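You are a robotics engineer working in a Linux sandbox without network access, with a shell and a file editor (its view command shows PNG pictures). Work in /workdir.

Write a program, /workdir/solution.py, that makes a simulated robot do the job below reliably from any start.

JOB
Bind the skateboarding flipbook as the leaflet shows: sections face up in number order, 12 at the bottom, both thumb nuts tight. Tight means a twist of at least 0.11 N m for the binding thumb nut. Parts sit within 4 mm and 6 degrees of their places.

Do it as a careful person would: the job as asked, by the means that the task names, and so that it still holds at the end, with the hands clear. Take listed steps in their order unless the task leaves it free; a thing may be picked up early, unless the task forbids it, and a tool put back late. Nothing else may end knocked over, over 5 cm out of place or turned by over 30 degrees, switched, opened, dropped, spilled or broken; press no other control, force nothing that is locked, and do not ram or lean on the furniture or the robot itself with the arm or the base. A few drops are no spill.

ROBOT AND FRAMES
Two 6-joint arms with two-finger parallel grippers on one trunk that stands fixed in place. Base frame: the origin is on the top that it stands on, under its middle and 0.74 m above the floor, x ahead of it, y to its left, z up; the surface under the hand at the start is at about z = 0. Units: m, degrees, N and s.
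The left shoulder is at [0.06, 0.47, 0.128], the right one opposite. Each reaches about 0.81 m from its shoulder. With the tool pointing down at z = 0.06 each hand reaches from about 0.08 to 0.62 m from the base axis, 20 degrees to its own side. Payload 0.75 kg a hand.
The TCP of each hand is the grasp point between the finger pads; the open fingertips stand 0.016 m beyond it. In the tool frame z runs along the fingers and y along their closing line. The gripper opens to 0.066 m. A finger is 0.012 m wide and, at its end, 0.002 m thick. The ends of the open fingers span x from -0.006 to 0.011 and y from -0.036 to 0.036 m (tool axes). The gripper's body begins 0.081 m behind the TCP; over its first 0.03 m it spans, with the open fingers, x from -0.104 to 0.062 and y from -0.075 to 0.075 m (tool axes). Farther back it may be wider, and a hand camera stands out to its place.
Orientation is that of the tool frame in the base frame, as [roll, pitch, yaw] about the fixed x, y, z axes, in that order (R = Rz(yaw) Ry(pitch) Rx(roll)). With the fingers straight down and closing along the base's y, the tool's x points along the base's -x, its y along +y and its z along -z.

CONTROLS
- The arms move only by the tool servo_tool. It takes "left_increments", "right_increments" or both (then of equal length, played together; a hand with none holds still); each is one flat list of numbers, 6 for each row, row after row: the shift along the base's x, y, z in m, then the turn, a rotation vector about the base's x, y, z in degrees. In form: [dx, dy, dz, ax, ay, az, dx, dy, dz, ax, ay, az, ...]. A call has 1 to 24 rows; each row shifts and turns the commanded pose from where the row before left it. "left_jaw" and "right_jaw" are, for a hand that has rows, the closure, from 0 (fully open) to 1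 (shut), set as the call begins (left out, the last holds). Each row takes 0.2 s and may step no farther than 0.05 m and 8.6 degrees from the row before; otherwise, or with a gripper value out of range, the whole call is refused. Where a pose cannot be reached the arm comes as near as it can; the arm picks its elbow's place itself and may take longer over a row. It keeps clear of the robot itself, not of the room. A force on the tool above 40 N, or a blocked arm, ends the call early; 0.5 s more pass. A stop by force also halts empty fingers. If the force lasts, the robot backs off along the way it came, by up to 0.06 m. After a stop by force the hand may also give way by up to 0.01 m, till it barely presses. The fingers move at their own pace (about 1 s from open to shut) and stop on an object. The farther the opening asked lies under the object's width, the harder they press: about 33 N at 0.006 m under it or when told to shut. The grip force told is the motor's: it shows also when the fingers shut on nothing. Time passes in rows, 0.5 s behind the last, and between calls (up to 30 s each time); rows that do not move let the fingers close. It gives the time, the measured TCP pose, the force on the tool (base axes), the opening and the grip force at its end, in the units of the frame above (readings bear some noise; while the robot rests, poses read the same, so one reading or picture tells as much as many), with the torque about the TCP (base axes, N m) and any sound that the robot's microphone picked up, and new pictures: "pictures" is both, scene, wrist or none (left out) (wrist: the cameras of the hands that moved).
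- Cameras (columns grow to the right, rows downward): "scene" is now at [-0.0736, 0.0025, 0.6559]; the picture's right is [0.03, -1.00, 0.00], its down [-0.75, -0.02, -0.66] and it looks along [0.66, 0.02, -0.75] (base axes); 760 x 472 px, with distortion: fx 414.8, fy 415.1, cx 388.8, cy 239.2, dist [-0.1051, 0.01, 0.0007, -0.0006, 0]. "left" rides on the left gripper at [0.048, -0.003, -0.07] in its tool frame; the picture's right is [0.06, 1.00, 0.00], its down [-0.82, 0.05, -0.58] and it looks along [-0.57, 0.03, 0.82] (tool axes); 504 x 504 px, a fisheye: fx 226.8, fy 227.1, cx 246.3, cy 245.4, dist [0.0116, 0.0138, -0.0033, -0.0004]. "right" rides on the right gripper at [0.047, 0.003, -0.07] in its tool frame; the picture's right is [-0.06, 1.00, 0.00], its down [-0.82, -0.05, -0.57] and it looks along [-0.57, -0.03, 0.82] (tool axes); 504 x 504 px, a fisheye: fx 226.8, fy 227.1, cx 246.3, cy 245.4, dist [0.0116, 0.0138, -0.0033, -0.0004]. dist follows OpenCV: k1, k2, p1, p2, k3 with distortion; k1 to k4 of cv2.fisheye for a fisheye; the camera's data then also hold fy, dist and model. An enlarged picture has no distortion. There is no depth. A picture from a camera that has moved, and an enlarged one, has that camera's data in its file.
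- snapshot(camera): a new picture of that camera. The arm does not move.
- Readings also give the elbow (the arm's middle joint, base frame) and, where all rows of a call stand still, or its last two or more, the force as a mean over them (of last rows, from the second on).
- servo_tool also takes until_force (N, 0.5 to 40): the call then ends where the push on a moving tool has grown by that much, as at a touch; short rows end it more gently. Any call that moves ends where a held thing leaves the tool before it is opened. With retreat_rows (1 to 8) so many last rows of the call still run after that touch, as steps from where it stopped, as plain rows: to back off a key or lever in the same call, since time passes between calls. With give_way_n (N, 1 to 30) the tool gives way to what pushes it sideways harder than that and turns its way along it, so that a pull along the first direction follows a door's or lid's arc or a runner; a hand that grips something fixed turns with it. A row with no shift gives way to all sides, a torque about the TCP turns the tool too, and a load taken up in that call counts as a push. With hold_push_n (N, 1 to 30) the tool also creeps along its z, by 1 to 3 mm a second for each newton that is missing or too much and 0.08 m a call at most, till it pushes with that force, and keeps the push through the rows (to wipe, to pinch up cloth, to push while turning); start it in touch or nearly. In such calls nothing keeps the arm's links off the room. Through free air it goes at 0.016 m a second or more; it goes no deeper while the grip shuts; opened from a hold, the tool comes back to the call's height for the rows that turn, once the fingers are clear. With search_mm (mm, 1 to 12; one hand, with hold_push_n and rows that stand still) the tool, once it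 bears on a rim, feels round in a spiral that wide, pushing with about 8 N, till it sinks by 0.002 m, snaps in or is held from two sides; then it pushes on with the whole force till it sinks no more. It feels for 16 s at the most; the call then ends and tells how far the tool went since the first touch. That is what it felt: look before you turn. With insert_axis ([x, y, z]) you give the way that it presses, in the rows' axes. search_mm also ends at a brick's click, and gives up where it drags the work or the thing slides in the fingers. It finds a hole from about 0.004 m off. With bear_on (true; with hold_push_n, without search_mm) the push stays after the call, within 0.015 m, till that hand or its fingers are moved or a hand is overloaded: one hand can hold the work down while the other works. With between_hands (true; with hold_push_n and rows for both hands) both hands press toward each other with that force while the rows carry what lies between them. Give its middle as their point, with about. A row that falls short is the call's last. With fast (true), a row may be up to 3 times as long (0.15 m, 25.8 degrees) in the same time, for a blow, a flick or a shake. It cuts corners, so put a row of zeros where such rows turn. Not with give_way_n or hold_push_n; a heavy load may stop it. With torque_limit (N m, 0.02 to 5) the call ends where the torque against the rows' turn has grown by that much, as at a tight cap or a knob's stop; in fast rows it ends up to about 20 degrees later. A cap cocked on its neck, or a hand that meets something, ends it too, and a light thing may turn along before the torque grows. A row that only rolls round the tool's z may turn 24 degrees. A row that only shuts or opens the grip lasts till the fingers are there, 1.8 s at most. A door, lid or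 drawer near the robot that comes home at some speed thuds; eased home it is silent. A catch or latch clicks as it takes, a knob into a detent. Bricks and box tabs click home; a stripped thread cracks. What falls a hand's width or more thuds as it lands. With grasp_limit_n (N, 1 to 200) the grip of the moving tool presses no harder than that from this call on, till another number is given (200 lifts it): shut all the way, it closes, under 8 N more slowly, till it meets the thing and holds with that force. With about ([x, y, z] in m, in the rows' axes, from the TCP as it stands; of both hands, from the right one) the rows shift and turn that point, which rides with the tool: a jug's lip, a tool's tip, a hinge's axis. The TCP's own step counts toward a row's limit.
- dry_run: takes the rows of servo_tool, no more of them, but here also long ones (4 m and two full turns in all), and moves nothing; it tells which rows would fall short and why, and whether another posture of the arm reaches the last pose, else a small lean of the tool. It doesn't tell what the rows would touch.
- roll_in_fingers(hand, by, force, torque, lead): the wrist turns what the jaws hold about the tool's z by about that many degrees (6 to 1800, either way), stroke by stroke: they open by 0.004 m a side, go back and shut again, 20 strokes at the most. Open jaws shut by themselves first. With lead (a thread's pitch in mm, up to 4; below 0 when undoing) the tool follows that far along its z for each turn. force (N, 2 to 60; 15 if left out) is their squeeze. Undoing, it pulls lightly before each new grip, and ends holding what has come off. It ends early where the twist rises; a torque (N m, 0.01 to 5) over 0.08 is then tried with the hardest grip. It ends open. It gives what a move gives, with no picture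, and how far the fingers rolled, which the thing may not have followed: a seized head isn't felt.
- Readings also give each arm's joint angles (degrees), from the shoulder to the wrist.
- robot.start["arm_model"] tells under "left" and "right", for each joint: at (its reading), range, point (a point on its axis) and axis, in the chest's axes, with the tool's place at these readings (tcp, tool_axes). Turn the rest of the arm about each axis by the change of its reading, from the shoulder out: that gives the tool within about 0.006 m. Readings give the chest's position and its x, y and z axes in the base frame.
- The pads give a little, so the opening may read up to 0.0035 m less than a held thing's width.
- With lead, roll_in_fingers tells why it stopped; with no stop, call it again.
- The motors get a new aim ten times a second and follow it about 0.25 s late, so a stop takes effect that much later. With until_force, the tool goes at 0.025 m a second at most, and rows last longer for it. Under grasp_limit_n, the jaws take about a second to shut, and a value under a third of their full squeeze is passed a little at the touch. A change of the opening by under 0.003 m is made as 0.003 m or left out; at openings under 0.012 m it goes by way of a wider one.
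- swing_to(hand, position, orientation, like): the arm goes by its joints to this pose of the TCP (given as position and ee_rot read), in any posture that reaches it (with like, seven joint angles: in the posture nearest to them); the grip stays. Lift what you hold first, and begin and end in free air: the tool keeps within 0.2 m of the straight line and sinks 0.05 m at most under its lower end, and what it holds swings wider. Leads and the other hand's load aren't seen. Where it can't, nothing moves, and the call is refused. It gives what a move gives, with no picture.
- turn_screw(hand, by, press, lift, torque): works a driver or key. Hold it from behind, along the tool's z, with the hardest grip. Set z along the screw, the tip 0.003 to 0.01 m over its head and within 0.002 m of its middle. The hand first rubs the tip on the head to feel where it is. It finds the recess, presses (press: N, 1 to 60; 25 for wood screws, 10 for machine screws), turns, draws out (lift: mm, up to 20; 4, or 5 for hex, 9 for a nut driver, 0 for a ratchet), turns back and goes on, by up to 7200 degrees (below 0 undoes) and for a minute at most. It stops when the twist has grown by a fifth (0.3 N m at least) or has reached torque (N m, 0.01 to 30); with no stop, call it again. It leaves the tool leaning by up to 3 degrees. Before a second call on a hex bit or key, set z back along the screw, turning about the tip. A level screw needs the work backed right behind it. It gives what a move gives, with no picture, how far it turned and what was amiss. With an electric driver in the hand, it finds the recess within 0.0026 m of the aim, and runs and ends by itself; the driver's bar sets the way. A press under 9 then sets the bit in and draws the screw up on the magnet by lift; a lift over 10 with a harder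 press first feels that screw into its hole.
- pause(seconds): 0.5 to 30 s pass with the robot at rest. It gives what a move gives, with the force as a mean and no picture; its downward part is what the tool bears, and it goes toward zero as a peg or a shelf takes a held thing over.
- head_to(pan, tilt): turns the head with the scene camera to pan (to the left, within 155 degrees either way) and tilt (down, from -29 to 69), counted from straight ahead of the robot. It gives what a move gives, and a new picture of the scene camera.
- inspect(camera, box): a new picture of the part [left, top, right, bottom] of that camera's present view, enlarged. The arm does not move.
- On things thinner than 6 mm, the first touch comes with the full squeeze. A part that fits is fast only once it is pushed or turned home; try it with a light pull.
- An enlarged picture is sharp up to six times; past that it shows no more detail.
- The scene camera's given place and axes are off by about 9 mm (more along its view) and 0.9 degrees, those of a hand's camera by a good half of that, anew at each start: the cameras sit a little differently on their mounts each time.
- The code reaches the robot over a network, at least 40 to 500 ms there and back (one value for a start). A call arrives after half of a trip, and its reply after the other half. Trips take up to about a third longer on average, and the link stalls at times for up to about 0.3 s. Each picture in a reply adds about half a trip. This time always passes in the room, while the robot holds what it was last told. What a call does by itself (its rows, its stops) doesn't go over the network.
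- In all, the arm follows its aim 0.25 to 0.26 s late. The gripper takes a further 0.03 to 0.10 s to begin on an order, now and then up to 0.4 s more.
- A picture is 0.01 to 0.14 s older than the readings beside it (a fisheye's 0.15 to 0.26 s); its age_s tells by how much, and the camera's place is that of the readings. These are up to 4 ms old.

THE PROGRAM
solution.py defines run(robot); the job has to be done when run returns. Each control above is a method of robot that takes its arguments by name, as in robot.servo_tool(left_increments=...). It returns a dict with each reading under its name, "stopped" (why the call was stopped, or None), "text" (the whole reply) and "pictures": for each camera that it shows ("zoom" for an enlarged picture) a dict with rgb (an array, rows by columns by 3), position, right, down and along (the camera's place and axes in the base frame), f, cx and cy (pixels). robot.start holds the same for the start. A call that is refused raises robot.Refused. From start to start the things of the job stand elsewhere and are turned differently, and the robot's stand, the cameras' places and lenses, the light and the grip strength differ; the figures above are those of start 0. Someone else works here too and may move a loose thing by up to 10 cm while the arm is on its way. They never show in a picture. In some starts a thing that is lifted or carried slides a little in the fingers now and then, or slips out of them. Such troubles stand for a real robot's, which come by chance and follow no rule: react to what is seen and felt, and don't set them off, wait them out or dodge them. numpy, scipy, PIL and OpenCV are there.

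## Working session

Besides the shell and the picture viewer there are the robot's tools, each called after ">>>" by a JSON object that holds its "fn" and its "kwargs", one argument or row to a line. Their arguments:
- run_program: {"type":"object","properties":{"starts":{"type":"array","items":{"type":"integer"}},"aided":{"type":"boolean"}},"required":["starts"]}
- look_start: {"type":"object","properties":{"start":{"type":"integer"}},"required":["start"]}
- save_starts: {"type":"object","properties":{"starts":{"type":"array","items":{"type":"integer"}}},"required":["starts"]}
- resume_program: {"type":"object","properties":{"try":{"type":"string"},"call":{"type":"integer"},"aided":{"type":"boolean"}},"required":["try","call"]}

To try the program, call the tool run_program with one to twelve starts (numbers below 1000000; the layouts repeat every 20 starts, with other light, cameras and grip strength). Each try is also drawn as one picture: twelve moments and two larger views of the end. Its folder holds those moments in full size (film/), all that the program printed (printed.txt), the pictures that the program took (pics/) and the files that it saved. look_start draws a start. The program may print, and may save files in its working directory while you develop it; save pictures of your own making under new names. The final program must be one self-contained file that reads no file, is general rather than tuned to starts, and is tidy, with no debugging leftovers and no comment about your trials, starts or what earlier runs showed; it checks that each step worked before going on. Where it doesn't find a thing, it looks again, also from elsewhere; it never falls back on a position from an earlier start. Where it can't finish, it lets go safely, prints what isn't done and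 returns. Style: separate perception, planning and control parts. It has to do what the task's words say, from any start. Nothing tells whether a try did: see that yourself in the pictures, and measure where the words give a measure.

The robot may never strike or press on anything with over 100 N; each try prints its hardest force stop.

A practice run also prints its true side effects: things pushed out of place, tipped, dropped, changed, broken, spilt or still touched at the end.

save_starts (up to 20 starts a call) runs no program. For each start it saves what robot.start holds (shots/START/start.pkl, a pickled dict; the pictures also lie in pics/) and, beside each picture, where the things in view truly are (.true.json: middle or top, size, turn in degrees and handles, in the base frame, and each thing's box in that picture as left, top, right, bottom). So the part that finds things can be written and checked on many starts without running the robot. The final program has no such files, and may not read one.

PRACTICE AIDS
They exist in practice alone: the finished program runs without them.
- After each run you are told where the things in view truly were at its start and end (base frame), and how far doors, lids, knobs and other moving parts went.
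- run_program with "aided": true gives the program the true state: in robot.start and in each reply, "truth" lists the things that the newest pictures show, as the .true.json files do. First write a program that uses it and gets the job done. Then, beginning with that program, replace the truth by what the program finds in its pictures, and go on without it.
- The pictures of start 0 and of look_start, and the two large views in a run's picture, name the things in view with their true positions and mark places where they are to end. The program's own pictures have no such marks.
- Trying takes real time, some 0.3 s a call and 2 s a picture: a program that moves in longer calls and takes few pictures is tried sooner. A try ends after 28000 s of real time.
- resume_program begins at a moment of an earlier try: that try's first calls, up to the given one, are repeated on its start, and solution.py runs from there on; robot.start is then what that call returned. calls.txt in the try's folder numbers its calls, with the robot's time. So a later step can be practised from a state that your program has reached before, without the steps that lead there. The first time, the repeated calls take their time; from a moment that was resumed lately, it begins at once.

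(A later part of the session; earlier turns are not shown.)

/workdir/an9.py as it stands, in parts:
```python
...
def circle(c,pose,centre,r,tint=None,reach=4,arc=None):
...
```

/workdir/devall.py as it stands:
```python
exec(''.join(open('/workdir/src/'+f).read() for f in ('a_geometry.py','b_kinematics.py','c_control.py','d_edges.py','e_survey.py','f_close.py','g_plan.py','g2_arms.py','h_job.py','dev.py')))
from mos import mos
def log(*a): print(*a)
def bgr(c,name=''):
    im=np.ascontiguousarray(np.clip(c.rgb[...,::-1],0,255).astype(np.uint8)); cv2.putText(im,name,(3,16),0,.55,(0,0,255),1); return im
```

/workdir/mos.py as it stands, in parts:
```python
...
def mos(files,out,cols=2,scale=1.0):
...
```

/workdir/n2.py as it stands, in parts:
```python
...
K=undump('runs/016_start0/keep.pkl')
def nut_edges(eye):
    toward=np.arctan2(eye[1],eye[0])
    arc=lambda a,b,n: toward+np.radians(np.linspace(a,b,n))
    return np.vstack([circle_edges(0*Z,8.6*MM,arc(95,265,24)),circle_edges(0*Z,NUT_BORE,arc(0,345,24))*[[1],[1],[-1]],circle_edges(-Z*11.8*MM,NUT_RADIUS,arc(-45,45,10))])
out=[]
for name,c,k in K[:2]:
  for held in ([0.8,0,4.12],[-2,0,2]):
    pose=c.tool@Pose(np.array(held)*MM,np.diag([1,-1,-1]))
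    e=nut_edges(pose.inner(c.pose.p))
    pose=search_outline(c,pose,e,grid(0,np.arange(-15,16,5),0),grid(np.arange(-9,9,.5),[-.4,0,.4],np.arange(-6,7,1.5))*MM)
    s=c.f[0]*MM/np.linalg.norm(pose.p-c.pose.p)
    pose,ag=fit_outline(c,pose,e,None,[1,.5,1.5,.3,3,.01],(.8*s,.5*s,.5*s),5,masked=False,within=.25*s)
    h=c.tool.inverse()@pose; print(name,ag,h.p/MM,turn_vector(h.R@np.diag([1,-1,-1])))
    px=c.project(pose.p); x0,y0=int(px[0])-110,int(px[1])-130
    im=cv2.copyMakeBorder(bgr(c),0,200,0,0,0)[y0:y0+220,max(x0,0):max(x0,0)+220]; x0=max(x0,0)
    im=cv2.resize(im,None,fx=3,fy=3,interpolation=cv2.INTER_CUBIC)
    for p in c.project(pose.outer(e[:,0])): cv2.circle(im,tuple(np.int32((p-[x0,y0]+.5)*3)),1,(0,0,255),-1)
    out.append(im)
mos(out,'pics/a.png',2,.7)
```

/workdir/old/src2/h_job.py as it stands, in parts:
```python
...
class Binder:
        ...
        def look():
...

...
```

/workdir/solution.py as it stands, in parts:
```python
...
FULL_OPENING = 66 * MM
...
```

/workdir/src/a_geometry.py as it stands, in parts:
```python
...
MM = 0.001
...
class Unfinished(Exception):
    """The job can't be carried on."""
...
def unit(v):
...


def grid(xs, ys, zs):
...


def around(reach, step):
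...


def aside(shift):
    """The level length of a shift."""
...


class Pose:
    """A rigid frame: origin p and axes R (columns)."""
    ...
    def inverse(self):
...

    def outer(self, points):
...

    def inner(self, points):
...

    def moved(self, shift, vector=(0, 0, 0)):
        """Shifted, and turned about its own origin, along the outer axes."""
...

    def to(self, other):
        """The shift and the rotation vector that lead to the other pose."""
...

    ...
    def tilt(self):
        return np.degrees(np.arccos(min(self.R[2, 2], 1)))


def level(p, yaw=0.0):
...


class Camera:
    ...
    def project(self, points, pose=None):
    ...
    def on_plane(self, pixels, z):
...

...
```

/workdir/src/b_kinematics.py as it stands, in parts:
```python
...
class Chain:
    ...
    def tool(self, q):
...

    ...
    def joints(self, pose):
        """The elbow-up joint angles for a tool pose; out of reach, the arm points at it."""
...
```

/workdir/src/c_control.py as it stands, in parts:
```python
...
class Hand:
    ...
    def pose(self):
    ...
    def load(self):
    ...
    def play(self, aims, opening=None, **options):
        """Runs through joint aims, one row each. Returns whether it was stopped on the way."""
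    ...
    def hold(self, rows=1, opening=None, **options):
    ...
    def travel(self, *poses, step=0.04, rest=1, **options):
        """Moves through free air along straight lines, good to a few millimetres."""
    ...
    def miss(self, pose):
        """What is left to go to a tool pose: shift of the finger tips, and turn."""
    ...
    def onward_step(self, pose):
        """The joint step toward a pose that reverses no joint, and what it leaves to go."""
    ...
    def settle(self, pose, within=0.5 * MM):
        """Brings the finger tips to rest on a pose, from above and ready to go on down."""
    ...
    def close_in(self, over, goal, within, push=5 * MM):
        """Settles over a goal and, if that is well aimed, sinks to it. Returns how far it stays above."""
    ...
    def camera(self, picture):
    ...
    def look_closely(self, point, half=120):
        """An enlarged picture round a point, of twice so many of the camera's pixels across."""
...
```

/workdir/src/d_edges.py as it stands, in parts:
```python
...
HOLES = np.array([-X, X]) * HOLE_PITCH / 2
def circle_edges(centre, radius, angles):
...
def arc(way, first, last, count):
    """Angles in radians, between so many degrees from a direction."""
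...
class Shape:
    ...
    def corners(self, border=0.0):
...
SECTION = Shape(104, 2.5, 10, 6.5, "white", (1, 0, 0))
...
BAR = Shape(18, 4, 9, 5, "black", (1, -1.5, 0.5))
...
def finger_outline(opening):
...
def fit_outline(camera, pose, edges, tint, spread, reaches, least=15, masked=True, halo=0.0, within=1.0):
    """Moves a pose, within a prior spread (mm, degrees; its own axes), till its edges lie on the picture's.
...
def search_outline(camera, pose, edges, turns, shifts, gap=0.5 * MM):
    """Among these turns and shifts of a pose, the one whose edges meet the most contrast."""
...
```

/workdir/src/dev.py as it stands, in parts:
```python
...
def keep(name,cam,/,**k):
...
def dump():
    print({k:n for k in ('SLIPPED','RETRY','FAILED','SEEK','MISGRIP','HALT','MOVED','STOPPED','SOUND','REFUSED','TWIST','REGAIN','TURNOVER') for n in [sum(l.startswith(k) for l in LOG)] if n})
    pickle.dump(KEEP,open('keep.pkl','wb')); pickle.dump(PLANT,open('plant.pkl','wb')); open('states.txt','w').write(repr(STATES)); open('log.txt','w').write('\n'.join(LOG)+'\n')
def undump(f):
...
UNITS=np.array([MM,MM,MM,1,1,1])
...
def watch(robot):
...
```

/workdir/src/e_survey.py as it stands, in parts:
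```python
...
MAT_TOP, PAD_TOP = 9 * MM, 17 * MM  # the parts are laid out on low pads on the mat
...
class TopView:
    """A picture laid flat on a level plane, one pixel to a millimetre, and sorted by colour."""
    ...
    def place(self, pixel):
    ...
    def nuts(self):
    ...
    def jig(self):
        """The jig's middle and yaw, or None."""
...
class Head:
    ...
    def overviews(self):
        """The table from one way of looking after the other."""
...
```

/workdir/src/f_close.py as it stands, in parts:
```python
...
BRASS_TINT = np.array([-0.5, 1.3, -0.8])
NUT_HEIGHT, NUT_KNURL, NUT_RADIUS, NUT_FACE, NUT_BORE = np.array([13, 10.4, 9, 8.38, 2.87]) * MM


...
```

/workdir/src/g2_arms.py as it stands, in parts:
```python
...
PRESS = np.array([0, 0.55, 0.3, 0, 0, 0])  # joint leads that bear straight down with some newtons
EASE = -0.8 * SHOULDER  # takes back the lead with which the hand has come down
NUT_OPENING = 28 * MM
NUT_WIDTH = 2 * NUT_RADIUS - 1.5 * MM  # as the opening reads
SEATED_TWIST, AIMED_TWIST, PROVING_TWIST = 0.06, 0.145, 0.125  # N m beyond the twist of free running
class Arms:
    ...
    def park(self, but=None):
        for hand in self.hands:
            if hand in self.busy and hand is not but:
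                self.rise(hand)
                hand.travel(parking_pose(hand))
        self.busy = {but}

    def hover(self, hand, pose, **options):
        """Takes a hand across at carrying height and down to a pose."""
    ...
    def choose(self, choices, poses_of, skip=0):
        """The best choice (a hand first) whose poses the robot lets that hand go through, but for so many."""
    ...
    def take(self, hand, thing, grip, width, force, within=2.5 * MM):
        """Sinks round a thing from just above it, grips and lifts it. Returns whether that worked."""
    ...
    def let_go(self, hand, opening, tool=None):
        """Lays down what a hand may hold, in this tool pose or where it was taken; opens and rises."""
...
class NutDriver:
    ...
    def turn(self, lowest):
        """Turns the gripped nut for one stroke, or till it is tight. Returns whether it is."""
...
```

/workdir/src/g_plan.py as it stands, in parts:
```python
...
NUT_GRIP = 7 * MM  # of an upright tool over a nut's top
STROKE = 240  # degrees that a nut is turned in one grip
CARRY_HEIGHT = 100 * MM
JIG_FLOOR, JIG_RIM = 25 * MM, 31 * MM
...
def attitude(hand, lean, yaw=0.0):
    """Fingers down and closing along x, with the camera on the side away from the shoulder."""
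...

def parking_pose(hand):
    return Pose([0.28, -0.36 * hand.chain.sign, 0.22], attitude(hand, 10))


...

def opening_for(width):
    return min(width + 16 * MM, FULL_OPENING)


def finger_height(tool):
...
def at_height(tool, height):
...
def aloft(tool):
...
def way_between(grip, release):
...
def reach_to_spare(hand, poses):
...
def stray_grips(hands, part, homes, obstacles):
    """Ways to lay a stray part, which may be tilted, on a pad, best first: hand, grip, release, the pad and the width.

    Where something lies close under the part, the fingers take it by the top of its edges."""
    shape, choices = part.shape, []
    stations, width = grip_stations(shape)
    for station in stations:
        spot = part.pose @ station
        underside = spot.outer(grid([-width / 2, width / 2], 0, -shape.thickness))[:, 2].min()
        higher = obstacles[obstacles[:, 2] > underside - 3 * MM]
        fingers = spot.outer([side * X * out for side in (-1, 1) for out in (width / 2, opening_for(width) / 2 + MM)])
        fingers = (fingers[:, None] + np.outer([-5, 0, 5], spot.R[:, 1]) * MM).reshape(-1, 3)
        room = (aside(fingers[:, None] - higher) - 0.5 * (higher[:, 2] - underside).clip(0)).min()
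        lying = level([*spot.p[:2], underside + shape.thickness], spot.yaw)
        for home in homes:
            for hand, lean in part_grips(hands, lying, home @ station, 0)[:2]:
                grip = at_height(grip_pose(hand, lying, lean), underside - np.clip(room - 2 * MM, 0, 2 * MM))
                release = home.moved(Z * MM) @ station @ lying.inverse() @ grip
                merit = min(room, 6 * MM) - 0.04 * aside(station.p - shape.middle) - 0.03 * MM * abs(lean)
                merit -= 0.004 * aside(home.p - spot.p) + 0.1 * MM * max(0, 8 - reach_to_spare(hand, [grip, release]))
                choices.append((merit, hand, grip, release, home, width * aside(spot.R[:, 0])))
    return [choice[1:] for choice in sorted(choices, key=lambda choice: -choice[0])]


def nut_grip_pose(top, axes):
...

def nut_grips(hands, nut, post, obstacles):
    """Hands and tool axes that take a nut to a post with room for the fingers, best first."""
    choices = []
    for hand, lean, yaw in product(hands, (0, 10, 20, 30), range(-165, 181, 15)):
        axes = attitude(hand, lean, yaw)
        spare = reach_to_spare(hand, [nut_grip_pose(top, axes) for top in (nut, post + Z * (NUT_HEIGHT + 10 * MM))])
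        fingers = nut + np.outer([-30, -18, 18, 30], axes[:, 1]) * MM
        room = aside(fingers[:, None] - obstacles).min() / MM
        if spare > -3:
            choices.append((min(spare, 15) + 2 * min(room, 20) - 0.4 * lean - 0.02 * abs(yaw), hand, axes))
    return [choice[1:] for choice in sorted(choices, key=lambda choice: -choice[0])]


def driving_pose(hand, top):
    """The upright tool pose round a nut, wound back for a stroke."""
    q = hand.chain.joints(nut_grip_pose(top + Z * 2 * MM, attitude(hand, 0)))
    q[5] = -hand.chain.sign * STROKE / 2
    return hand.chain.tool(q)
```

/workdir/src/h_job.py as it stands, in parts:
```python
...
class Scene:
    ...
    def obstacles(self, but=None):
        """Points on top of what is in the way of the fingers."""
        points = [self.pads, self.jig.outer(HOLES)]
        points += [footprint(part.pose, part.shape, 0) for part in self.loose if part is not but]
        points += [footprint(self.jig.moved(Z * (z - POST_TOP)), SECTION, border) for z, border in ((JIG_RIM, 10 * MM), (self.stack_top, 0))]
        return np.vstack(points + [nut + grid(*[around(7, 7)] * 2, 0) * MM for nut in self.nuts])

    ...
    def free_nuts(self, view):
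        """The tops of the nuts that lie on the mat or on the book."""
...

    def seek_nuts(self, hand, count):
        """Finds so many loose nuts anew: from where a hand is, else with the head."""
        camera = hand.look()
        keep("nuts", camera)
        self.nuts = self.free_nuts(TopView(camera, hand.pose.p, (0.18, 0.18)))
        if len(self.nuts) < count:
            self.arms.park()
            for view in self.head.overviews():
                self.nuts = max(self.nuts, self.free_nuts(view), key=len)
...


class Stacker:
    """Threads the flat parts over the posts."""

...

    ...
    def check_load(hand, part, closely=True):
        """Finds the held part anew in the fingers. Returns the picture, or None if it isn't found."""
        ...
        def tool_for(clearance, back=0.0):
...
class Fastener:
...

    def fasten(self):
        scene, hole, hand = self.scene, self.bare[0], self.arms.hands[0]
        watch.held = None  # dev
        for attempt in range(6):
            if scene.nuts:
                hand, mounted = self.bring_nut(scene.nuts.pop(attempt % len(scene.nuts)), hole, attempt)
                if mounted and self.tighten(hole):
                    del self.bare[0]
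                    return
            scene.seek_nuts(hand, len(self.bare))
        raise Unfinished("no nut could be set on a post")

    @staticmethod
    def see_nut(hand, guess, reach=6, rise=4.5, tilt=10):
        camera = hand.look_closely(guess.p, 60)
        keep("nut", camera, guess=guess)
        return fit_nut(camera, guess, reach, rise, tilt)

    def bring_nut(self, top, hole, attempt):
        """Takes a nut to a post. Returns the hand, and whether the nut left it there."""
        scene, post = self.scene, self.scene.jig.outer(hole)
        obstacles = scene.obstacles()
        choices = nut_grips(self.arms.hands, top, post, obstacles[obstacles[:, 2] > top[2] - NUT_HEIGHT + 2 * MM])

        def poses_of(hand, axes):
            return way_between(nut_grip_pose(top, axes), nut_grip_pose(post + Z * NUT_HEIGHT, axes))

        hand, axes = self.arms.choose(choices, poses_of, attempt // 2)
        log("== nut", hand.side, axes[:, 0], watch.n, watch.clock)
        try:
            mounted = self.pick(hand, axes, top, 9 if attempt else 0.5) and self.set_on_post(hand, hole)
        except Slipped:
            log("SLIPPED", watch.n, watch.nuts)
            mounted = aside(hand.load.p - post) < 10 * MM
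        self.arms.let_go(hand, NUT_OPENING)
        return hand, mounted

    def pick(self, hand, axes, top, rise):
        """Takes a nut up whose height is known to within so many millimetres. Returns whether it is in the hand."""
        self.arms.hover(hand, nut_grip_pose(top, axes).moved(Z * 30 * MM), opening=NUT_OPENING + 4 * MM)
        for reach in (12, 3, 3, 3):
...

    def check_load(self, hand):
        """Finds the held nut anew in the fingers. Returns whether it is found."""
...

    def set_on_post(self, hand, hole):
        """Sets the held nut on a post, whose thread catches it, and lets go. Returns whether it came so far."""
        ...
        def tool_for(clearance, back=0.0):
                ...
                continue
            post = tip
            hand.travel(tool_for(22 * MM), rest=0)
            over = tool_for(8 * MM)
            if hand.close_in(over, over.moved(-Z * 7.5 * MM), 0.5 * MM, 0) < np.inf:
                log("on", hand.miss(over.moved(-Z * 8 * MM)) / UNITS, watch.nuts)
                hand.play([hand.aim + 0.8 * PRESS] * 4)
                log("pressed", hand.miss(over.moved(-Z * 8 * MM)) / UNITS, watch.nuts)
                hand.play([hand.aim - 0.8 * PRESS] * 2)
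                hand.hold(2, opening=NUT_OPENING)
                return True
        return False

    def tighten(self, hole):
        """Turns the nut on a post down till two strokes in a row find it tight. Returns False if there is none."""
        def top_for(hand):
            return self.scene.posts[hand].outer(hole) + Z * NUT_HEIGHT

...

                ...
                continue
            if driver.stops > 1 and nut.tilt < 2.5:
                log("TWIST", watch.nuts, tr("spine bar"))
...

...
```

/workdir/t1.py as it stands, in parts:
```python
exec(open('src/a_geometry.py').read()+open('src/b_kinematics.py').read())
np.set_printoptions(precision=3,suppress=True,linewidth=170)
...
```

```bash
cd /workdir; echo "STATE={}" > src/state.py; cat > o29.py <<'E'
exec(open('devall.py').read())
import time
def nut_edges(eye, rims, collar, knurl):
    flanks = [[[np.cos(a)*r, np.sin(a)*r, z], Z, X] for a in arc(eye, -90, 90, 2) for r, z in [(NUT_RADIUS, -z*MM) for z in (2, 3.5,5,6.5, 8)] + [(collar, -12 * MM)]]
    edges = np.vstack([circle_edges(Z * z, r, arc(eye, 0, 345, 24)) for r, z in rims] + [flanks])
    views = unit(eye - edges[:, 0])
    rays = edges[:, None, 0] + views[:, None] * np.arange(1, 20)[:, None] * MM
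    depth = -rays[..., 2]
    inside = (depth > 0) & (depth < NUT_HEIGHT) & (aside(rays) < np.where(depth < knurl, NUT_RADIUS - 0.1*MM, collar))
    edges[:, 2] = unit(np.cross(edges[:, 1], views))
    return edges[~inside.any(1)]
rims=np.array([(2.87,0),(8.38,0),(9,-10.4),(6,-13),(2.87,-13)])*MM
def draw(im,c,pose,e,col=(0,0,255)):
    for p in c.project(pose.outer(e[:,0])): cv2.circle(im,tuple(np.int32((p*2+.5)*4)),3,col,-1,cv2.LINE_AA,2)
ims=[]
for r,idx,R in (('032_start74',-1,turn(X*180)),('032_start76',-4,turn(X*180)),('035_start85',-1,None),('035_start85',-4,None)):
    K=[k for k in undump(f'runs/{r}/keep.pkl') if k[0]=='nut']
    low=[k for k in K if k[2]['guess'].p[2]<.04 and k[1].tool.inner(k[2]['guess'].p)[2]>.015]
    n,c,k=low[idx]
    centre=Pose([*k['guess'].p[:2],MAT_TOP+(6.5 if R is not None else 9)*MM],R if R is not None else turn(-X*90))
    M=np.array([Z*6.5*MM,0*Z,0*Z])
    E=lambda ce:nut_edges((ce@Pose(Z*6.5*MM)).inner(c.pose.p),rims,6*MM,10.4*MM)+M
    sh=grid(*[around(9,.6)]*2,0)*MM@centre.R
    t=time.time(); p=search_outline(c,centre,E(centre),grid(0,0,0),sh); print(time.time()-t)
    scale=c.f[0]*MM/np.linalg.norm(p.p-c.pose.p)
    p,ag=fit_outline(c,p,E(p),None,[1,1,1,2,2,2] if R is not None else [1,1,1,2,6,2],(.8*scale,.5*scale,.5*scale),5,False,within=.25*scale)
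    print(ag,p.p/MM,p.R[:,2],scale)
    im=cv2.resize(bgr(c),None,fx=2,fy=2,interpolation=cv2.INTER_CUBIC); draw(im,c,p,E(p))
    u,v=np.int32(c.project(p.p)*2); ims.append(cv2.resize(im[v-200:v+200,u-200:u+200],None,fx=1.3,fy=1.3))
mos(ims,'pics/a.png',2,1)
E
python o29.py
```

```text
0.013555288314819336
0.6805555555555556 [247.37  24.2   14.47] [-0.03  0.01 -1.  ] 7.791446962003651
0.015267372131347656
0.7083333333333334 [255.33 127.9   16.09] [-0.    0.02 -1.  ] 8.289003986296612
0.01192331314086914
0.6511627906976745 [299.63  18.8   17.06] [-0.02  1.    0.01] 7.662718661374853
0.013422489166259766
0.8125 [300.08  20.8   17.15] [-0.03  1.   -0.03] 7.193968449484095
```

View /workdir/pics/a.png

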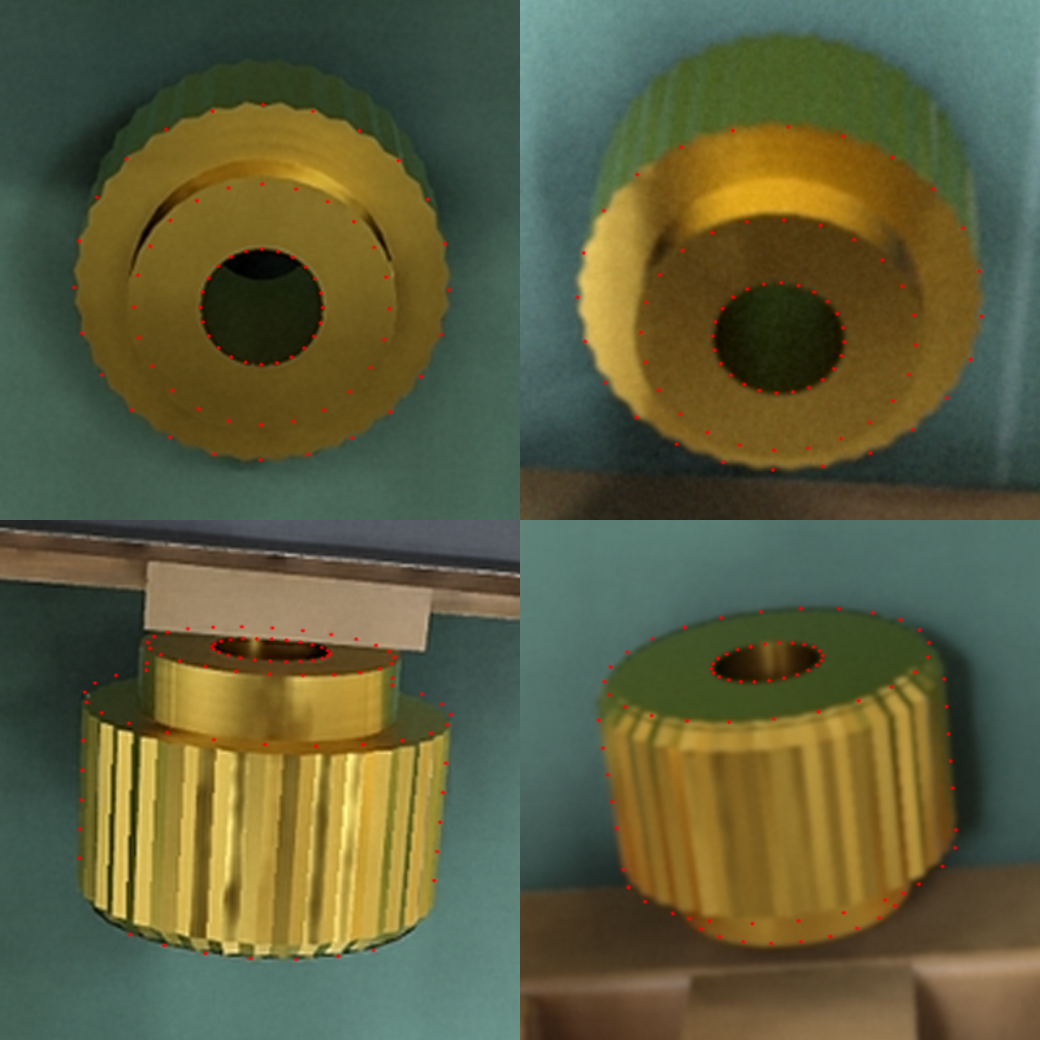

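```bash
cd /workdir; python - <<'E'
def sub(f,a,b):
    s=open(f).read(); assert s.count(a)==1,(f,a,s.count(a)); open(f,'w').write(s.replace(a,b))
f='src/f_close.py'
sub(f,"""NUT_HEIGHT, NUT_KNURL, NUT_RADIUS, NUT_FACE, NUT_BORE = np.array([13, 10.4, 9, 8.38, 2.87]) * MM
""","""NUT_HEIGHT, NUT_KNURL = 13 * MM, 10.2 * MM
NUT_RADIUS, NUT_FACE, NUT_COLLAR, NUT_BORE = np.array([8.9, 8.38, 6.3, 2.87]) * MM  # radii
NUT_MIDDLE = -Z * NUT_KNURL / 2  # a nut's frame lies in its top face, with the collar below
""")
s=open(f).read().rstrip()+'''


def nut_edges(eye):
    """The rims and flanks of a nut that show from a point of its frame."""
    rims = ((NUT_BORE, 0), (NUT_FACE, 0), (NUT_RADIUS, NUT_KNURL), (NUT_COLLAR, NUT_HEIGHT), (NUT_BORE, NUT_HEIGHT))
    flanks = [[side[0] - Z * depth * MM, Z, Z] for side in circle_edges(0 * Z, NUT_RADIUS, arc(eye, -90, 90, 2)) for depth in (2, 4, 6, 8)]
    edges = np.vstack([circle_edges(-Z * depth, radius, arc(eye, 0, 345, 24)) for radius, depth in rims] + [flanks])
    views = unit(eye - edges[:, 0])
    edges[:, 2] = unit(np.cross(edges[:, 1], views))
    rays = edges[:, None, 0] + views[:, None] * np.arange(1, 20)[:, None] * MM
    depths = -rays[..., 2]
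    inside = (depths > 0) & (depths < NUT_HEIGHT) & (aside(rays) < np.where(depths < NUT_KNURL, NUT_FACE, NUT_COLLAR))
    return edges[~inside.any(1)]


def nut_depth(axes):
    """How far a nut that is turned so reaches down from the middle of its knurl."""
    up, across = axes[2, 2], np.hypot(*axes[2, :2])
    return max(NUT_RADIUS * across + NUT_KNURL / 2 * abs(up), NUT_COLLAR * across + (NUT_HEIGHT - NUT_KNURL / 2) * up)


def seek_nut(camera, guess, floors):
    """The pose of a nut near a guessed point, on one of these heights: upright, upside down or on its side. Or None."""
    centring, shifts, fits = np.array([NUT_MIDDLE, 0 * Z, 0 * Z]), grid(*[around(12, 0.6)] * 2, 0) * MM, []
    for floor, axes in product(floors, [np.eye(3), turn(X * 180)] + [turn(Z * yaw) @ turn(X * 90) for yaw in range(0, 360, 15)]):
        centre = Pose(camera.on_plane(camera.project(guess), floor + nut_depth(axes)), axes)
        centre = search_outline(camera, centre, nut_edges(centre.inner(camera.pose.p) + NUT_MIDDLE) - centring, [0 * Z], shifts @ axes)
        scale = camera.f[0] * MM / np.linalg.norm(centre.p - camera.pose.p)
        centre, agreed = fit_outline(camera, centre, nut_edges(centre.inner(camera.pose.p) + NUT_MIDDLE) - centring, None,
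                                     [1, 1, 1, 1, 1 if centre.tilt % 180 < 45 else 5, 1], np.array([0.8, 0.5, 0.5]) * scale, 5, False, within=0.25 * scale)
        fits.append((agreed, centre @ Pose(-NUT_MIDDLE)))
    seek_nut.fits = fits  # dev
    agreed, pose = max(fits, key=lambda fit: fit[0])
    log("  nut sought", round(agreed, 2), pose.p / MM, pose.R[:, 2])
    return pose if agreed > 0.6 else None
'''
open(f,'w').write(s+'\n\n')
E
cat > o30.py <<'E'
exec(open('devall.py').read())
import time,glob,sys
from multiprocessing import Pool
def log(*a): pass
def job(r):
    out=[]
    K=[k for k in undump(r) if k[0]=='nut']
    low=[k for k in K if k[2]['guess'].p[2]<.04 and k[1].tool.inner(k[2]['guess'].p)[2]>.028]
    for i,(n,c,k) in enumerate(low[:6]):
        t=time.time(); seek_nut(c,k['guess'].p+NUT_MIDDLE,[MAT_TOP,PAD_TOP]); F=seek_nut.fits
        b=[max([f for f in F if lo<=f[1].tilt<=hi],key=lambda f:f[0]) for lo,hi in ((0,45),(45,135),(135,180))]
        best=max(b,key=lambda f:f[0])[1]
        out.append(f"{r[5:16]} {i} up {b[0][0]:.2f} side {b[1][0]:.2f} down {b[2][0]:.2f} z {best.outer(NUT_MIDDLE)[2]/MM-nut_depth(best.R)/MM:.1f} {time.time()-t:.1f}s")
    return out
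for o in Pool(4).map(job,sorted(sum([glob.glob(g+'/keep.pkl') for g in sys.argv[1:]],[]))): print('\n'.join(o))
E
nproc; OMP_NUM_THREADS=1 python o30.py 'runs/035_*' 'runs/032_start7[46]'
```

```text
2
032_start74 0 up 0.83 side 0.47 down 0.52 z 8.2 5.7s
032_start74 1 up 0.68 side 0.55 down 0.87 z 8.8 5.7s
032_start74 2 up 0.81 side 0.56 down 0.49 z 11.1 4.6s
032_start74 3 up 0.61 side 0.49 down 0.88 z 8.8 3.7s
032_start74 4 up 0.65 side 0.50 down 0.88 z 8.7 6.1s
032_start74 5 up 0.67 side 0.54 down 0.91 z 9.6 6.5s
032_start76 0 up 0.75 side 0.64 down 0.67 z 10.5 5.5s
032_start76 1 up 0.83 side 0.64 down 0.56 z 8.8 5.7s
032_start76 2 up 0.64 side 0.57 down 0.67 z 8.5 5.8s
032_start76 3 up 0.59 side 0.62 down 0.88 z 9.8 5.4s
032_start76 4 up 0.70 side 0.66 down 0.91 z 10.5 3.3s
032_start76 5 up 0.67 side 0.60 down 0.92 z 9.1 5.0s
035_start80 0 up 0.78 side 0.48 down 0.52 z 8.3 5.2s
035_start80 1 up 0.78 side 0.49 down 0.46 z 8.7 4.4s
035_start81 0 up 0.87 side 0.66 down 0.59 z 11.8 4.3s
035_start81 1 up 0.80 side 0.57 down 0.59 z 10.7 5.5s
035_start82 0 up 0.80 side 0.57 down 0.58 z 8.6 4.8s
035_start82 1 up 0.86 side 0.61 down 0.55 z 10.8 5.1s
035_start82 2 up 0.78 side 0.61 down 0.61 z 11.6 5.3s
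035_start82 3 up 0.87 side 0.57 down 0.65 z 9.6 2.6s
035_start83 0 up 0.84 side 0.64 down 0.59 z 9.0 4.7s
035_start83 1 up 0.83 side 0.58 down 0.56 z 10.5 5.4s
035_start84 0 up 0.87 side 0.64 down 0.58 z 8.8 2.8s
035_start84 1 up 0.87 side 0.57 down 0.58 z 8.6 5.8s
035_start85 0 up 0.78 side 0.46 down 0.47 z 8.7 3.5s
035_start85 1 up 0.28 side 0.42 down 0.26 z 16.7 4.9s
035_start85 2 up 0.84 side 0.50 down 0.51 z 8.9 5.5s
035_start85 3 up 0.35 side 0.47 down 0.34 z 16.7 2.3s
035_start85 4 up 0.41 side 0.45 down 0.43 z 8.2 2.7s
035_start85 5 up 0.48 side 0.92 down 0.46 z 8.6 2.6s
035_start86 0 up 0.77 side 0.62 down 0.56 z 8.5 5.0s
035_start86 1 up 0.75 side 0.61 down 0.59 z 7.7 2.3s
035_start87 0 up 0.77 side 0.52 down 0.48 z 8.3 5.7s
035_start87 1 up 0.83 side 0.46 down 0.48 z 10.2 2.2s
035_start88 0 up 0.83 side 0.51 down 0.52 z 8.4 5.8s
035_start88 1 up 0.81 side 0.54 down 0.49 z 8.2 4.1s
035_start89 0 up 0.77 side 0.49 down 0.46 z 11.9 5.5s
035_start90 0 up 0.74 side 0.50 down 0.47 z 8.7 4.8s
035_start90 1 up 0.75 side 0.51 down 0.55 z 7.9 3.7s
035_start91 0 up 0.78 side 0.51 down 0.51 z 9.5 3.3s
035_start91 1 up 0.78 side 0.55 down 0.49 z 9.6 3.6s
```

```bash
cd /workdir; sed -n 140,206p src/e_survey.py | cut -c1-190; python -c "
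for s in range(80,92):
    d=eval(open(f'runs/035_start{s}/states.txt').read()); k=sorted(d); e=d[k[14]]
    print(s,k[14:],[round(v,3) for v in e['jig'][0][:2]],round(e['jig'][1][1][0]*57.3,1),[[round(v,3) for v in n[:2]] for n in e['nuts']],len(e.get('bound',[])))
"
```

```text
def number_template(number):
    picture = np.zeros((128, 160), np.float32)
    digits = str(number)
    for place, digit in enumerate(digits):
        for stroke in DIGIT_STROKES[digit]:
            points = np.reshape(stroke, (-1, 2)) + [10 + 6.4 * (place - (len(digits) - 1) / 2), 0]
            cv2.polylines(picture, [np.int32(points * 8)], False, 1.0, 11)
    return cv2.GaussianBlur(cv2.resize(picture, None, fx=0.25, fy=0.25, interpolation=cv2.INTER_AREA), (0, 0), 0.7)[2:]


def read_number(camera, pose):
    """How well the print on a section matches each of the numbers."""
    rgb, _ = camera.flatten(pose, np.arange(28, 10, -0.5) * MM, np.arange(-73, -97, -0.5) * MM)
    shade = rgb[..., 0] / (np.percentile(rgb[:, :40, 0], 75) + 1)
    ink = np.float32(np.clip(0.95 - shade, 0, None))
    ink[:3], ink[:, 40:] = 0, 0
    return np.array([cv2.matchTemplate(ink, number_template(n), cv2.TM_CCOEFF_NORMED).max() for n in NUMBERS])


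class Head:
    """The scene camera, which looks over the whole mat."""

    SEEMING_TOP = PAD_TOP - 2 * MM  # their shaded sides make the sections seem smaller, and so lower
    WAYS = ((0, 55), (14, 51), (-14, 51), (0, 62))

    def __init__(self, robot):
        self.robot, self.correction, self.wide = robot, Pose(), None

    def camera(self, picture):
        camera = Camera(picture)
        camera.pose = camera.given @ self.correction
        return camera

    def top_view(self):
        return TopView(self.wide, [0.36, 0], (0.3, 0.56))

    def overviews(self):
        """The table from one way of looking after the other."""
        for pan, tilt in self.WAYS:
            self.wide = self.camera(self.robot.head_to(pan=pan, tilt=tilt)["pictures"]["scene"])
            keep("overview", self.wide)
            yield self.top_view()

    def look_closely(self, point):
        half = np.array([1, 0.62]) * max(63, self.wide.f[0] * 0.085 / np.linalg.norm(point - self.wide.pose.p))
        middle = np.clip(self.wide.project(point), half, self.wide.rgb.shape[1::-1] - half)
        box = np.r_[middle - half, middle + half].tolist()
        return self.camera(self.robot.inspect(camera="scene", box=box)["pictures"]["zoom"])

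    @staticmethod
    def measure(camera, pose, shape, height_spread):
        edges = shape.outline(pose.inner(camera.pose.p))
        pose, _ = fit_outline(camera, pose, edges, shape.tint, [15, 15, height_spread, 0.02, 0.02, 3], (20, 12, 6, 3, 3))
        return spine_ahead(camera, level(pose.p, pose.yaw), shape)

    def straighten(self, cameras, poses):
        """Corrects the camera's height and tilt so that these sections come to lie on their pads."""
        points = np.array([self.measure(c, p, SECTION, 15).outer(SECTION.middle) for c, p in zip(cameras, poses)])
        middle = points.mean(0)
        terms = np.c_[np.ones(len(points)), points[:, :2] - middle[:2]]
        height, rise_x, rise_y = least_squares(lambda x: (terms @ x - points[:, 2]) / MM, [middle[2], 0, 0], loss="soft_l1").x
        plane = Pose([*middle[:2], height], turn(np.degrees([rise_y, -rise_x, 0])))
        change = Pose([*middle[:2], self.SEEMING_TOP]) @ plane.inverse()
        self.correction = self.wide.given.inverse() @ change @ self.wide.pose
        for camera in cameras + [self.wide]:
            camera.pose = camera.given @ self.correction
        return self.top_view()Traceback (most recent call last):
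  File "<string>", line 3, in <module>
    d=eval(open(f'runs/035_start{s}/states.txt').read()); k=sorted(d); e=d[k[14]]
  File "<string>", line 1, in <module>
NameError: name 'np' is not defined
```

```bash
cd /workdir; python - <<'E'
def sub(f,a,b):
    s=open(f).read(); assert s.count(a)==1,(f,a,s.count(a)); open(f,'w').write(s.replace(a,b))
def between(f,a,b,new):
    s=open(f).read(); i=s.index(a); j=s.index(b,i) if b else len(s); open(f,'w').write(s[:i]+new+s[j:])
f='src/f_close.py'
between(f,"def seek_nut(",None,'''def fit_lying_nut(camera, guess, reach):
    """The pose of a nut that lies turned about like a guess, within so many millimetres of it, and how well it fits."""
    def edges(centre):
        return nut_edges(centre.inner(camera.pose.p) + NUT_MIDDLE) - [NUT_MIDDLE, 0 * Z, 0 * Z]

    centre = guess @ Pose(NUT_MIDDLE)
    centre = search_outline(camera, centre, edges(centre), [0 * Z], grid(*[around(reach, 0.6)] * 2, 0) * MM @ centre.R)
    scale = camera.f[0] * MM / np.linalg.norm(centre.p - camera.pose.p)
    centre, agreed = fit_outline(camera, centre, edges(centre), None, [1, 1, 1, 1, 5 if on_side(guess) else 1, 1],
                                 np.array([0.8, 0.5, 0.5]) * scale, 5, False, within=0.25 * scale)
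    return centre @ Pose(-NUT_MIDDLE), agreed


def seek_nut(camera, middle, floors):
    """The pose of a nut near a point, on one of these heights: upright, upside down or on its side. Or None."""
    turns = [np.eye(3), turn(X * 180)] + [turn(Z * yaw) @ turn(X * 90) for yaw in range(0, 360, 15)]
    fits = [fit_lying_nut(camera, Pose(camera.on_plane(camera.project(middle), floor + nut_depth(axes)), axes) @ Pose(-NUT_MIDDLE), 14)
            for floor, axes in product(floors, turns)]
    seek_nut.fits = fits  # dev
    pose, agreed = max(fits, key=lambda fit: fit[1])
    log("  nut sought", round(agreed, 2), pose.p / MM, pose.R[:, 2], [round(max([f[1] for f in fits if lo <= f[0].tilt <= lo + 60]), 2) for lo in (0, 60, 120)])
    return pose if agreed > 0.7 else None


''')
sub(f,'''def nut_depth(axes):''','''def on_side(nut):
    return 45 < nut.tilt < 135


def nut_depth(axes):''')
sub(f,"""    return edges[~inside.any(1)]
""","""    chamfer = (edges[:, 0, 2] == 0) & (aside(edges[:, 0]) > NUT_COLLAR) & (edges[:, 0] @ eye > 0) & (eye[2] > 0)
    return edges[~inside.any(1) & ~chamfer]
""")
sub('src/a_geometry.py',"np.arccos(min(self.R[2, 2], 1))","np.arccos(np.clip(self.R[2, 2], -1, 1))")

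f='src/g_plan.py'
sub(f,'''STROKE = 240''','''GRIPPER_FRONT = grid(np.linspace(-104, 62, 12), np.linspace(-75, 75, 11), -81) * MM  # its body's face in the tool frame
NUT_OPENING = 28 * MM
NUT_HOLD = np.array([3, 0, 9]) * MM  # where in the tool frame a nut is held to be turned over
TAKING_LEAN, LAYING_LEAN = 30, -45  # between these it is turned over
STROKE = 240''')
sub('src/g2_arms.py',"NUT_OPENING = 28 * MM\n","")
between(f,"def nut_grips(","def driving_pose(",'''def clearance(points, obstacles):
    """How far points stay beside or above the tops of the obstacles."""
    apart = points[:, None] - obstacles
    return np.maximum(aside(apart), apart[..., 2]).min(initial=1.0)


def ease(hand, tool, obstacles):
    """How easily a hand gets into a pose, from 0 (just) to 15. Its body must clear the book and stay short of the leaflet."""
    body, tall = tool.outer(GRIPPER_FRONT), obstacles[obstacles[:, 2] > JIG_FLOOR]
    return min(15, reach_to_spare(hand, [tool]) + 3, hand.chain.joints(tool)[4] - 15,
               clearance(body, tall[::7]) / MM - 10, (obstacles[:, 0].max() - body[:, 0].max()) / MM + 55)


def nut_views(hands, top, obstacles):
    """Hands and tool poses from which the camera sees a nut past the obstacles, best first."""
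    choices, close = [], obstacles[aside(obstacles - top) < 70 * MM]
    for hand, yaw in product(hands, range(0, 360, 30)):
        axes = attitude(hand, 5, yaw)
        back = -axes @ hand.mount.R[:, 2]
        tool = Pose(top + back * (CARRY_HEIGHT + 90 * MM - top[2]) / back[2] - axes @ hand.mount.p, axes)
        sight = clearance(top + np.outer(np.arange(25, 90, 5), back) * MM, close) / MM
        choices.append((ease(hand, tool, obstacles) + min(sight, 18) - 10 * aside(top - hand.chain.shoulder), hand, tool))
    return best_first(choices)


def nut_grips(hands, nut, post, obstacles):
    """Hands and tool axes that take a nut to a post with room for the fingers, best first."""
    choices, high = [], obstacles[obstacles[:, 2] > nut[2] - NUT_HEIGHT + 2 * MM]
    for hand, lean, yaw in product(hands, (0, 10, 20, 30), range(-165, 181, 15)):
        axes = attitude(hand, lean, yaw)
        spare = min(ease(hand, nut_grip_pose(top, axes), obstacles) for top in (nut, post + Z * NUT_HEIGHT))
        fingers = nut + np.outer([-30, -18, 18, 30], axes[:, 1]) * MM
        room = aside(fingers[:, None] - high).min() / MM
        if spare > 0:
            choices.append((spare + 2 * min(room, 20) - 0.4 * lean - 0.02 * abs(yaw), hand, axes))
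    return best_first(choices)


def holding_pose(middle, axes):
    return Pose(middle - axes @ NUT_HOLD, axes)


def turning_place(hand, pads, obstacles):
    """How well, on which pad and at what yaw a hand can both lay down and take up a nut that it turns over."""
    def merit(pad, yaw):
        tools = [holding_pose(pad + Z * NUT_RADIUS, attitude(hand, lean, yaw)) for lean in (TAKING_LEAN, LAYING_LEAN)]
        return min(ease(hand, tool, obstacles) for tool in tools) - 10 * abs(pad[1]) + 0.01 * hand.chain.joints(tools[1])[4]

    return max(((merit(pad, yaw), pad, yaw) for pad, yaw in product(pads, range(0, 360, 30))), key=lambda place: place[0])


def turning_grip(nut, axes):
    """The tool pose round a toppled nut, with the fingers just clear of what it lies on."""
    grip = holding_pose(nut.outer(NUT_MIDDLE), axes)
    return at_height(grip, max(finger_height(grip), nut.outer(NUT_MIDDLE)[2] - nut_depth(nut.R) - 1.2 * MM))


def turning_ways(hands, nut, pads, obstacles):
    """Ways to lay a toppled nut on a pad, upright or as near to that as may be, best first.

    Each is a hand, its axes as it takes the nut, its axes as it lays it down, and the pad."""
    choices, close = [], obstacles[aside(obstacles - nut.p) < 50 * MM]
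    close = close[close[:, 2] > nut.outer(NUT_MIDDLE)[2] - nut_depth(nut.R) + 3 * MM]
    yaws = np.degrees(np.arctan2(nut.R[1, 2], nut.R[0, 2])) + np.arange(0, 360, 90 if on_side(nut) else 15)
    for hand in hands:
        worth, pad, facing = turning_place(hand, pads, obstacles)
        goals = np.array([Z, -attitude(hand, 0, facing)[:, 0], -Z])  # for the nut's axis, each one turn from the last
        for lean, yaw in product(range(0, TAKING_LEAN + 1, 10), yaws):
            grip = turning_grip(nut, attitude(hand, lean, yaw))
            room = clearance(grip.outer(finger_outline(NUT_OPENING)[:, 0]), close) / MM
            for laying in [attitude(hand, LAYING_LEAN, facing)] + [attitude(hand, lean, facing + k * 90) for k in range(4)]:
                nearness = goals @ laying @ grip.R.T @ nut.R[:, 2]
                if nearness.max() > 0.89:
                    spare = min(worth, ease(hand, grip, obstacles), ease(hand, holding_pose(pad + Z * NUT_RADIUS, laying), obstacles))
                    merit = 8 * min(room, 4.5) + min(room, 8) + 0.3 * spare - 10 * nearness.argmax() + 40 * min(nearness.max(), 0.97)
                    choices += [(merit, hand, grip.R, laying, pad)] * int(spare > 0)
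    return best_first(choices)


''')
sub(f,"    return [choice[1:] for choice in sorted(choices, key=lambda choice: -choice[0])]\n","    return best_first(choices)\n")
sub(f,"def opening_for(",'''def best_first(choices):
    """Choices that begin with their merit, sorted by it and without it."""
    return [choice[1:] for choice in sorted(choices, key=lambda choice: -choice[0])]


def opening_for(''')

f='src/h_job.py'
sub(f,"points = [self.pads, self.jig.outer(HOLES)]","points = [self.pads, np.repeat(self.jig.outer(HOLES), 7, 0)]") if 0 else None
between(f,"    def seek_nuts(","class Stacker",'''    def view_nut(self, top, skip=0):
        """Takes a hand to where its camera sees a nut with this top. Returns the hand."""
        hand, tool = self.arms.choose(nut_views(self.arms.hands, top, self.obstacles()), lambda _, tool: [tool], skip)
        self.arms.hover(hand, tool, opening=FULL_OPENING)
        return hand

    def views_for_nuts(self):
        """Top views from the hand at work, then from the head, then from all round the book."""
        for hand in self.arms.busy:
            yield TopView(hand.look(), hand.pose.p, (0.18, 0.18))
        self.arms.park()
        yield from self.head.overviews()
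        for corner in self.jig.outer(SECTION.corners(30 * MM)) * [1, 1, 0] + Z * JIG_FLOOR:
            yield TopView(self.view_nut(corner).look(), corner, (0.18, 0.18))

    def seek_nuts(self, count):
        """Finds so many loose nuts anew."""
        self.nuts = []
        for view in self.views_for_nuts():
            keep("nuts", view.camera)
            self.nuts += [top for top in self.free_nuts(view) if all(aside(top - known) > 25 * MM for known in self.nuts)]
            if len(self.nuts) >= count:
                break

    def examine_nut(self, top):
        """The pose of a loose nut, however it lies, with its top about here. Or None."""
        obstacles = self.obstacles()
        floors = {MAT_TOP, *obstacles[aside(obstacles - top) < 15 * MM, 2].round(3)}
        floors |= {self.stack_top - BAR.thickness} if max(floors) > JIG_RIM + 3 * MM else set()
        for skip in (0, 4, 9):
            camera = self.view_nut(top, skip).look_closely(top, 45)
            keep("examine", camera, top=Pose(top), floors=list(floors), truth=watch.nuts)
            nut = seek_nut(camera, top + NUT_MIDDLE, floors)
            log("  truth", watch.nuts)
            if nut is not None:
                return nut
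        return None

    def free_pads(self):
        """The middles of the sections' pads that no nut lies on or by."""
        pads = [part.home.outer(SECTION.middle - Z * SECTION.thickness) for part in self.bound if part.shape is SECTION]
        return [pad for pad in pads if all(aside(pad - nut) > 90 * MM for nut in self.nuts)]


''')
between(f,"    def fasten(self):","    @staticmethod\n    def see_nut",'''    def fasten(self):
        """Gets one more nut tight."""
        scene, hole, failures = self.scene, self.bare[0], 0
        watch.held = None  # dev
        while failures < 8:
            if len(scene.nuts) < len(self.bare):
                scene.seek_nuts(len(self.bare))
            nut = scene.examine_nut(scene.nuts.pop(0)) if scene.nuts else None
            if nut is None:
                failures += 1
            elif nut.tilt > 45:
                failures += 0.25 if self.turn_over(nut, int(failures)) else 1
            elif self.bring_nut(nut.p, hole, int(failures) // 2) and self.tighten(hole):
                del self.bare[0]
                return
            else:
                failures += 1
        raise Unfinished("no nut could be set on a post")

    def turn_over(self, nut, skip):
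        """Lays a toppled nut on a pad, more nearly upright. Returns whether it was taken there."""
        scene, arms = self.scene, self.arms

        def poses_of(hand, taking, laying, pad):
            return way_between(turning_grip(nut, taking), holding_pose(pad + Z * NUT_RADIUS, laying))

        hand, taking, laying, pad = arms.choose(turning_ways(arms.hands, nut, scene.free_pads(), scene.obstacles()), poses_of, skip)
        log("TURNOVER", hand.side, nut.R[:, 2], taking[:, 2], laying[:, 2], (laying @ taking.T @ nut.R)[:, 2], pad, watch.n)
        arms.hover(hand, turning_grip(nut, taking).moved(Z * 35 * MM), opening=NUT_OPENING)
        for _ in range(3):
            hand.settle(turning_grip(nut, taking).moved(Z * 21 * MM), 0.8 * MM)
            camera = hand.look_closely(nut.p, 60)
            keep("lying", camera, guess=nut)
            seen, agreed = fit_lying_nut(camera, nut, 5)
            log("  lying nut", round(agreed, 2), nut.to(seen) / UNITS)
            nut = seen if agreed > 0.6 else nut
            grip = turning_grip(nut, taking)
            if aside(hand.miss(grip)) < 1.3 * MM:
                break
        width = NUT_HEIGHT - 1.5 * MM if abs(taking[:, 1] @ nut.R[:, 2]) > 0.7 else NUT_WIDTH
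        try:
            if arms.take(hand, nut, grip, width, 20):
                axes = laying @ hand.held.R
                release = Pose(pad + Z * (nut_depth(axes) - MM), axes) @ Pose(-NUT_MIDDLE) @ hand.held.inverse()
                hand.travel(aloft(Pose(pad, rotation_between(laying[:, 2], -Z) @ laying)), rest=0)
                arms.let_go(hand, NUT_OPENING, release)
                log("  laid", watch.n, watch.nuts)
                scene.nuts.insert(0, pad + Z * NUT_HEIGHT)
                return True
        except Slipped:
            log("SLIPPED", watch.n, watch.nuts)
        arms.let_go(hand, NUT_OPENING)
        return False

''')
between(f,"    def bring_nut(","    def check_load(self, hand):",'''    def bring_nut(self, top, hole, skip):
        """Takes an upright nut to a post. Returns whether it left the hand there."""
        post = self.scene.jig.outer(hole)

        def poses_of(hand, axes):
            return way_between(nut_grip_pose(top, axes), nut_grip_pose(post + Z * NUT_HEIGHT, axes))

        hand, axes = self.arms.choose(nut_grips(self.arms.hands, top, post, self.scene.obstacles()), poses_of, skip)
        log("== nut", hand.side, axes[:, 0], watch.n, watch.clock)
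        try:
            mounted = self.pick(hand, axes, top) and self.set_on_post(hand, hole)
        except Slipped:
            log("SLIPPED", watch.n, watch.nuts)
            mounted = aside(hand.load.p - post) < 10 * MM
        self.arms.let_go(hand, NUT_OPENING)
        return mounted

    def pick(self, hand, axes, top):
        """Takes a nut up. Returns whether it is in the hand."""
        self.arms.hover(hand, nut_grip_pose(top, axes).moved(Z * 30 * MM), opening=NUT_OPENING + 4 * MM)
        for reach in (9, 3, 3, 3):
            nut = self.see_nut(hand, level(top), reach, 1, 0.3)
            if nut is None:
                return False
            top, grip = nut.p, nut_grip_pose(nut.p, axes)
            clear = at_height(grip, top[2] + 4 * MM)
            if np.linalg.norm(hand.miss(clear)[:3]) > 3 * MM or aside(hand.miss(clear)) > 1.3 * MM:
                hand.settle(clear, 0.8 * MM)
            else:
                break
        return self.arms.take(hand, nut, grip, NUT_WIDTH, 20)

''')
between(f,"            post = tip\n","    def tighten(",'''            post = tip
            hand.travel(tool_for(22 * MM), rest=0)
            for _ in range(3):
                if hand.close_in(tool_for(9 * MM), tool_for(4 * MM), 0.5 * MM, 0) == np.inf:
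                    break
                miss, (step, left) = hand.miss(tool_for(0)), hand.onward_step(tool_for(0))
                log("on", miss / UNITS, left / UNITS, watch.nuts)
                if miss[2] > -1.5 * MM or (aside(miss) < 1.5 * MM and aside(left) < 0.7 * MM):
                    hand.play([hand.aim + step * share for share in (0.5, 1)] + [hand.aim + step + 0.7 * PRESS] * 4)
                    log("pressed", hand.miss(tool_for(0)) / UNITS, watch.nuts)
                    hand.play([hand.aim - 0.7 * PRESS] * 2)
                    hand.hold(2, opening=NUT_OPENING)
                    return True
        return False

''')
sub(f,'''            if driver.stops > 1 and nut.tilt < 2.5:''','''            if not tops and nut.tilt > 2 and aside(nut.p - top) > 2.5 * MM:  # the thread hasn't caught it
                log("LOOSE", nut.p - top, nut.tilt, watch.nuts)
                self.scene.nuts.insert(0, nut.p)
                return False
            if driver.stops > 1 and nut.tilt < 2.5:''')
sub(f,"Returns False if there is none.","Returns False if none is on it.")
sub(f,"aloft(Pose(pad, rotation_between(laying[:, 2], -Z) @ laying))","aloft(Pose(pad, upright(laying)))")
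sub('src/g_plan.py',"def parking_pose(",'''def upright(axes):
    """Tool axes with the same closing line, and the fingers straight down."""
    return np.c_[np.cross(axes[:, 1], -Z), axes[:, 1], -Z]


def parking_pose(''')
sub('src/g2_arms.py',"self.busy = {but}","self.busy = {but} - {None}")
sub('src/dev.py',"'REGAIN',","'REGAIN','LOOSE',")
E
sed -i 's/f\[1\].tilt/f[0].tilt/; s/key=lambda f:f\[0\]/key=lambda f:f[1]/g; s/best=max(b,key=lambda f:f\[1\])\[1\]/best=max(b,key=lambda f:f[1])[0]/; s/b\[\([012]\)\]\[0\]/b[\1][1]/g; s/low\[:6\]/low[:4]/' o30.py; OMP_NUM_THREADS=1 python o30.py 'runs/035_start8[069]' 'runs/035_start90' 'runs/032_start7[46]'
```

```text
032_start74 0 up 0.93 side 0.54 down 0.52 z 8.3 6.3s
032_start74 1 up 0.79 side 0.55 down 0.87 z 8.8 6.2s
032_start74 2 up 0.89 side 0.56 down 0.49 z 11.2 6.5s
032_start74 3 up 0.74 side 0.52 down 0.88 z 8.8 2.9s
032_start76 0 up 0.72 side 0.64 down 0.67 z 13.6 6.4s
032_start76 1 up 0.91 side 0.64 down 0.56 z 10.8 5.0s
032_start76 2 up 0.65 side 0.57 down 0.67 z 8.5 4.4s
032_start76 3 up 0.68 side 0.62 down 0.88 z 9.8 4.6s
035_start80 0 up 0.88 side 0.53 down 0.52 z 10.2 6.1s
035_start80 1 up 0.96 side 0.49 down 0.46 z 10.6 6.8s
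035_start86 0 up 0.91 side 0.62 down 0.56 z 10.0 5.0s
035_start86 1 up 0.79 side 0.62 down 0.59 z 7.8 6.3s
035_start89 0 up 0.89 side 0.49 down 0.46 z 12.0 6.0s
035_start90 0 up 0.88 side 0.51 down 0.47 z 10.4 4.8s
035_start90 1 up 0.98 side 0.51 down 0.55 z 10.0 3.3s
```

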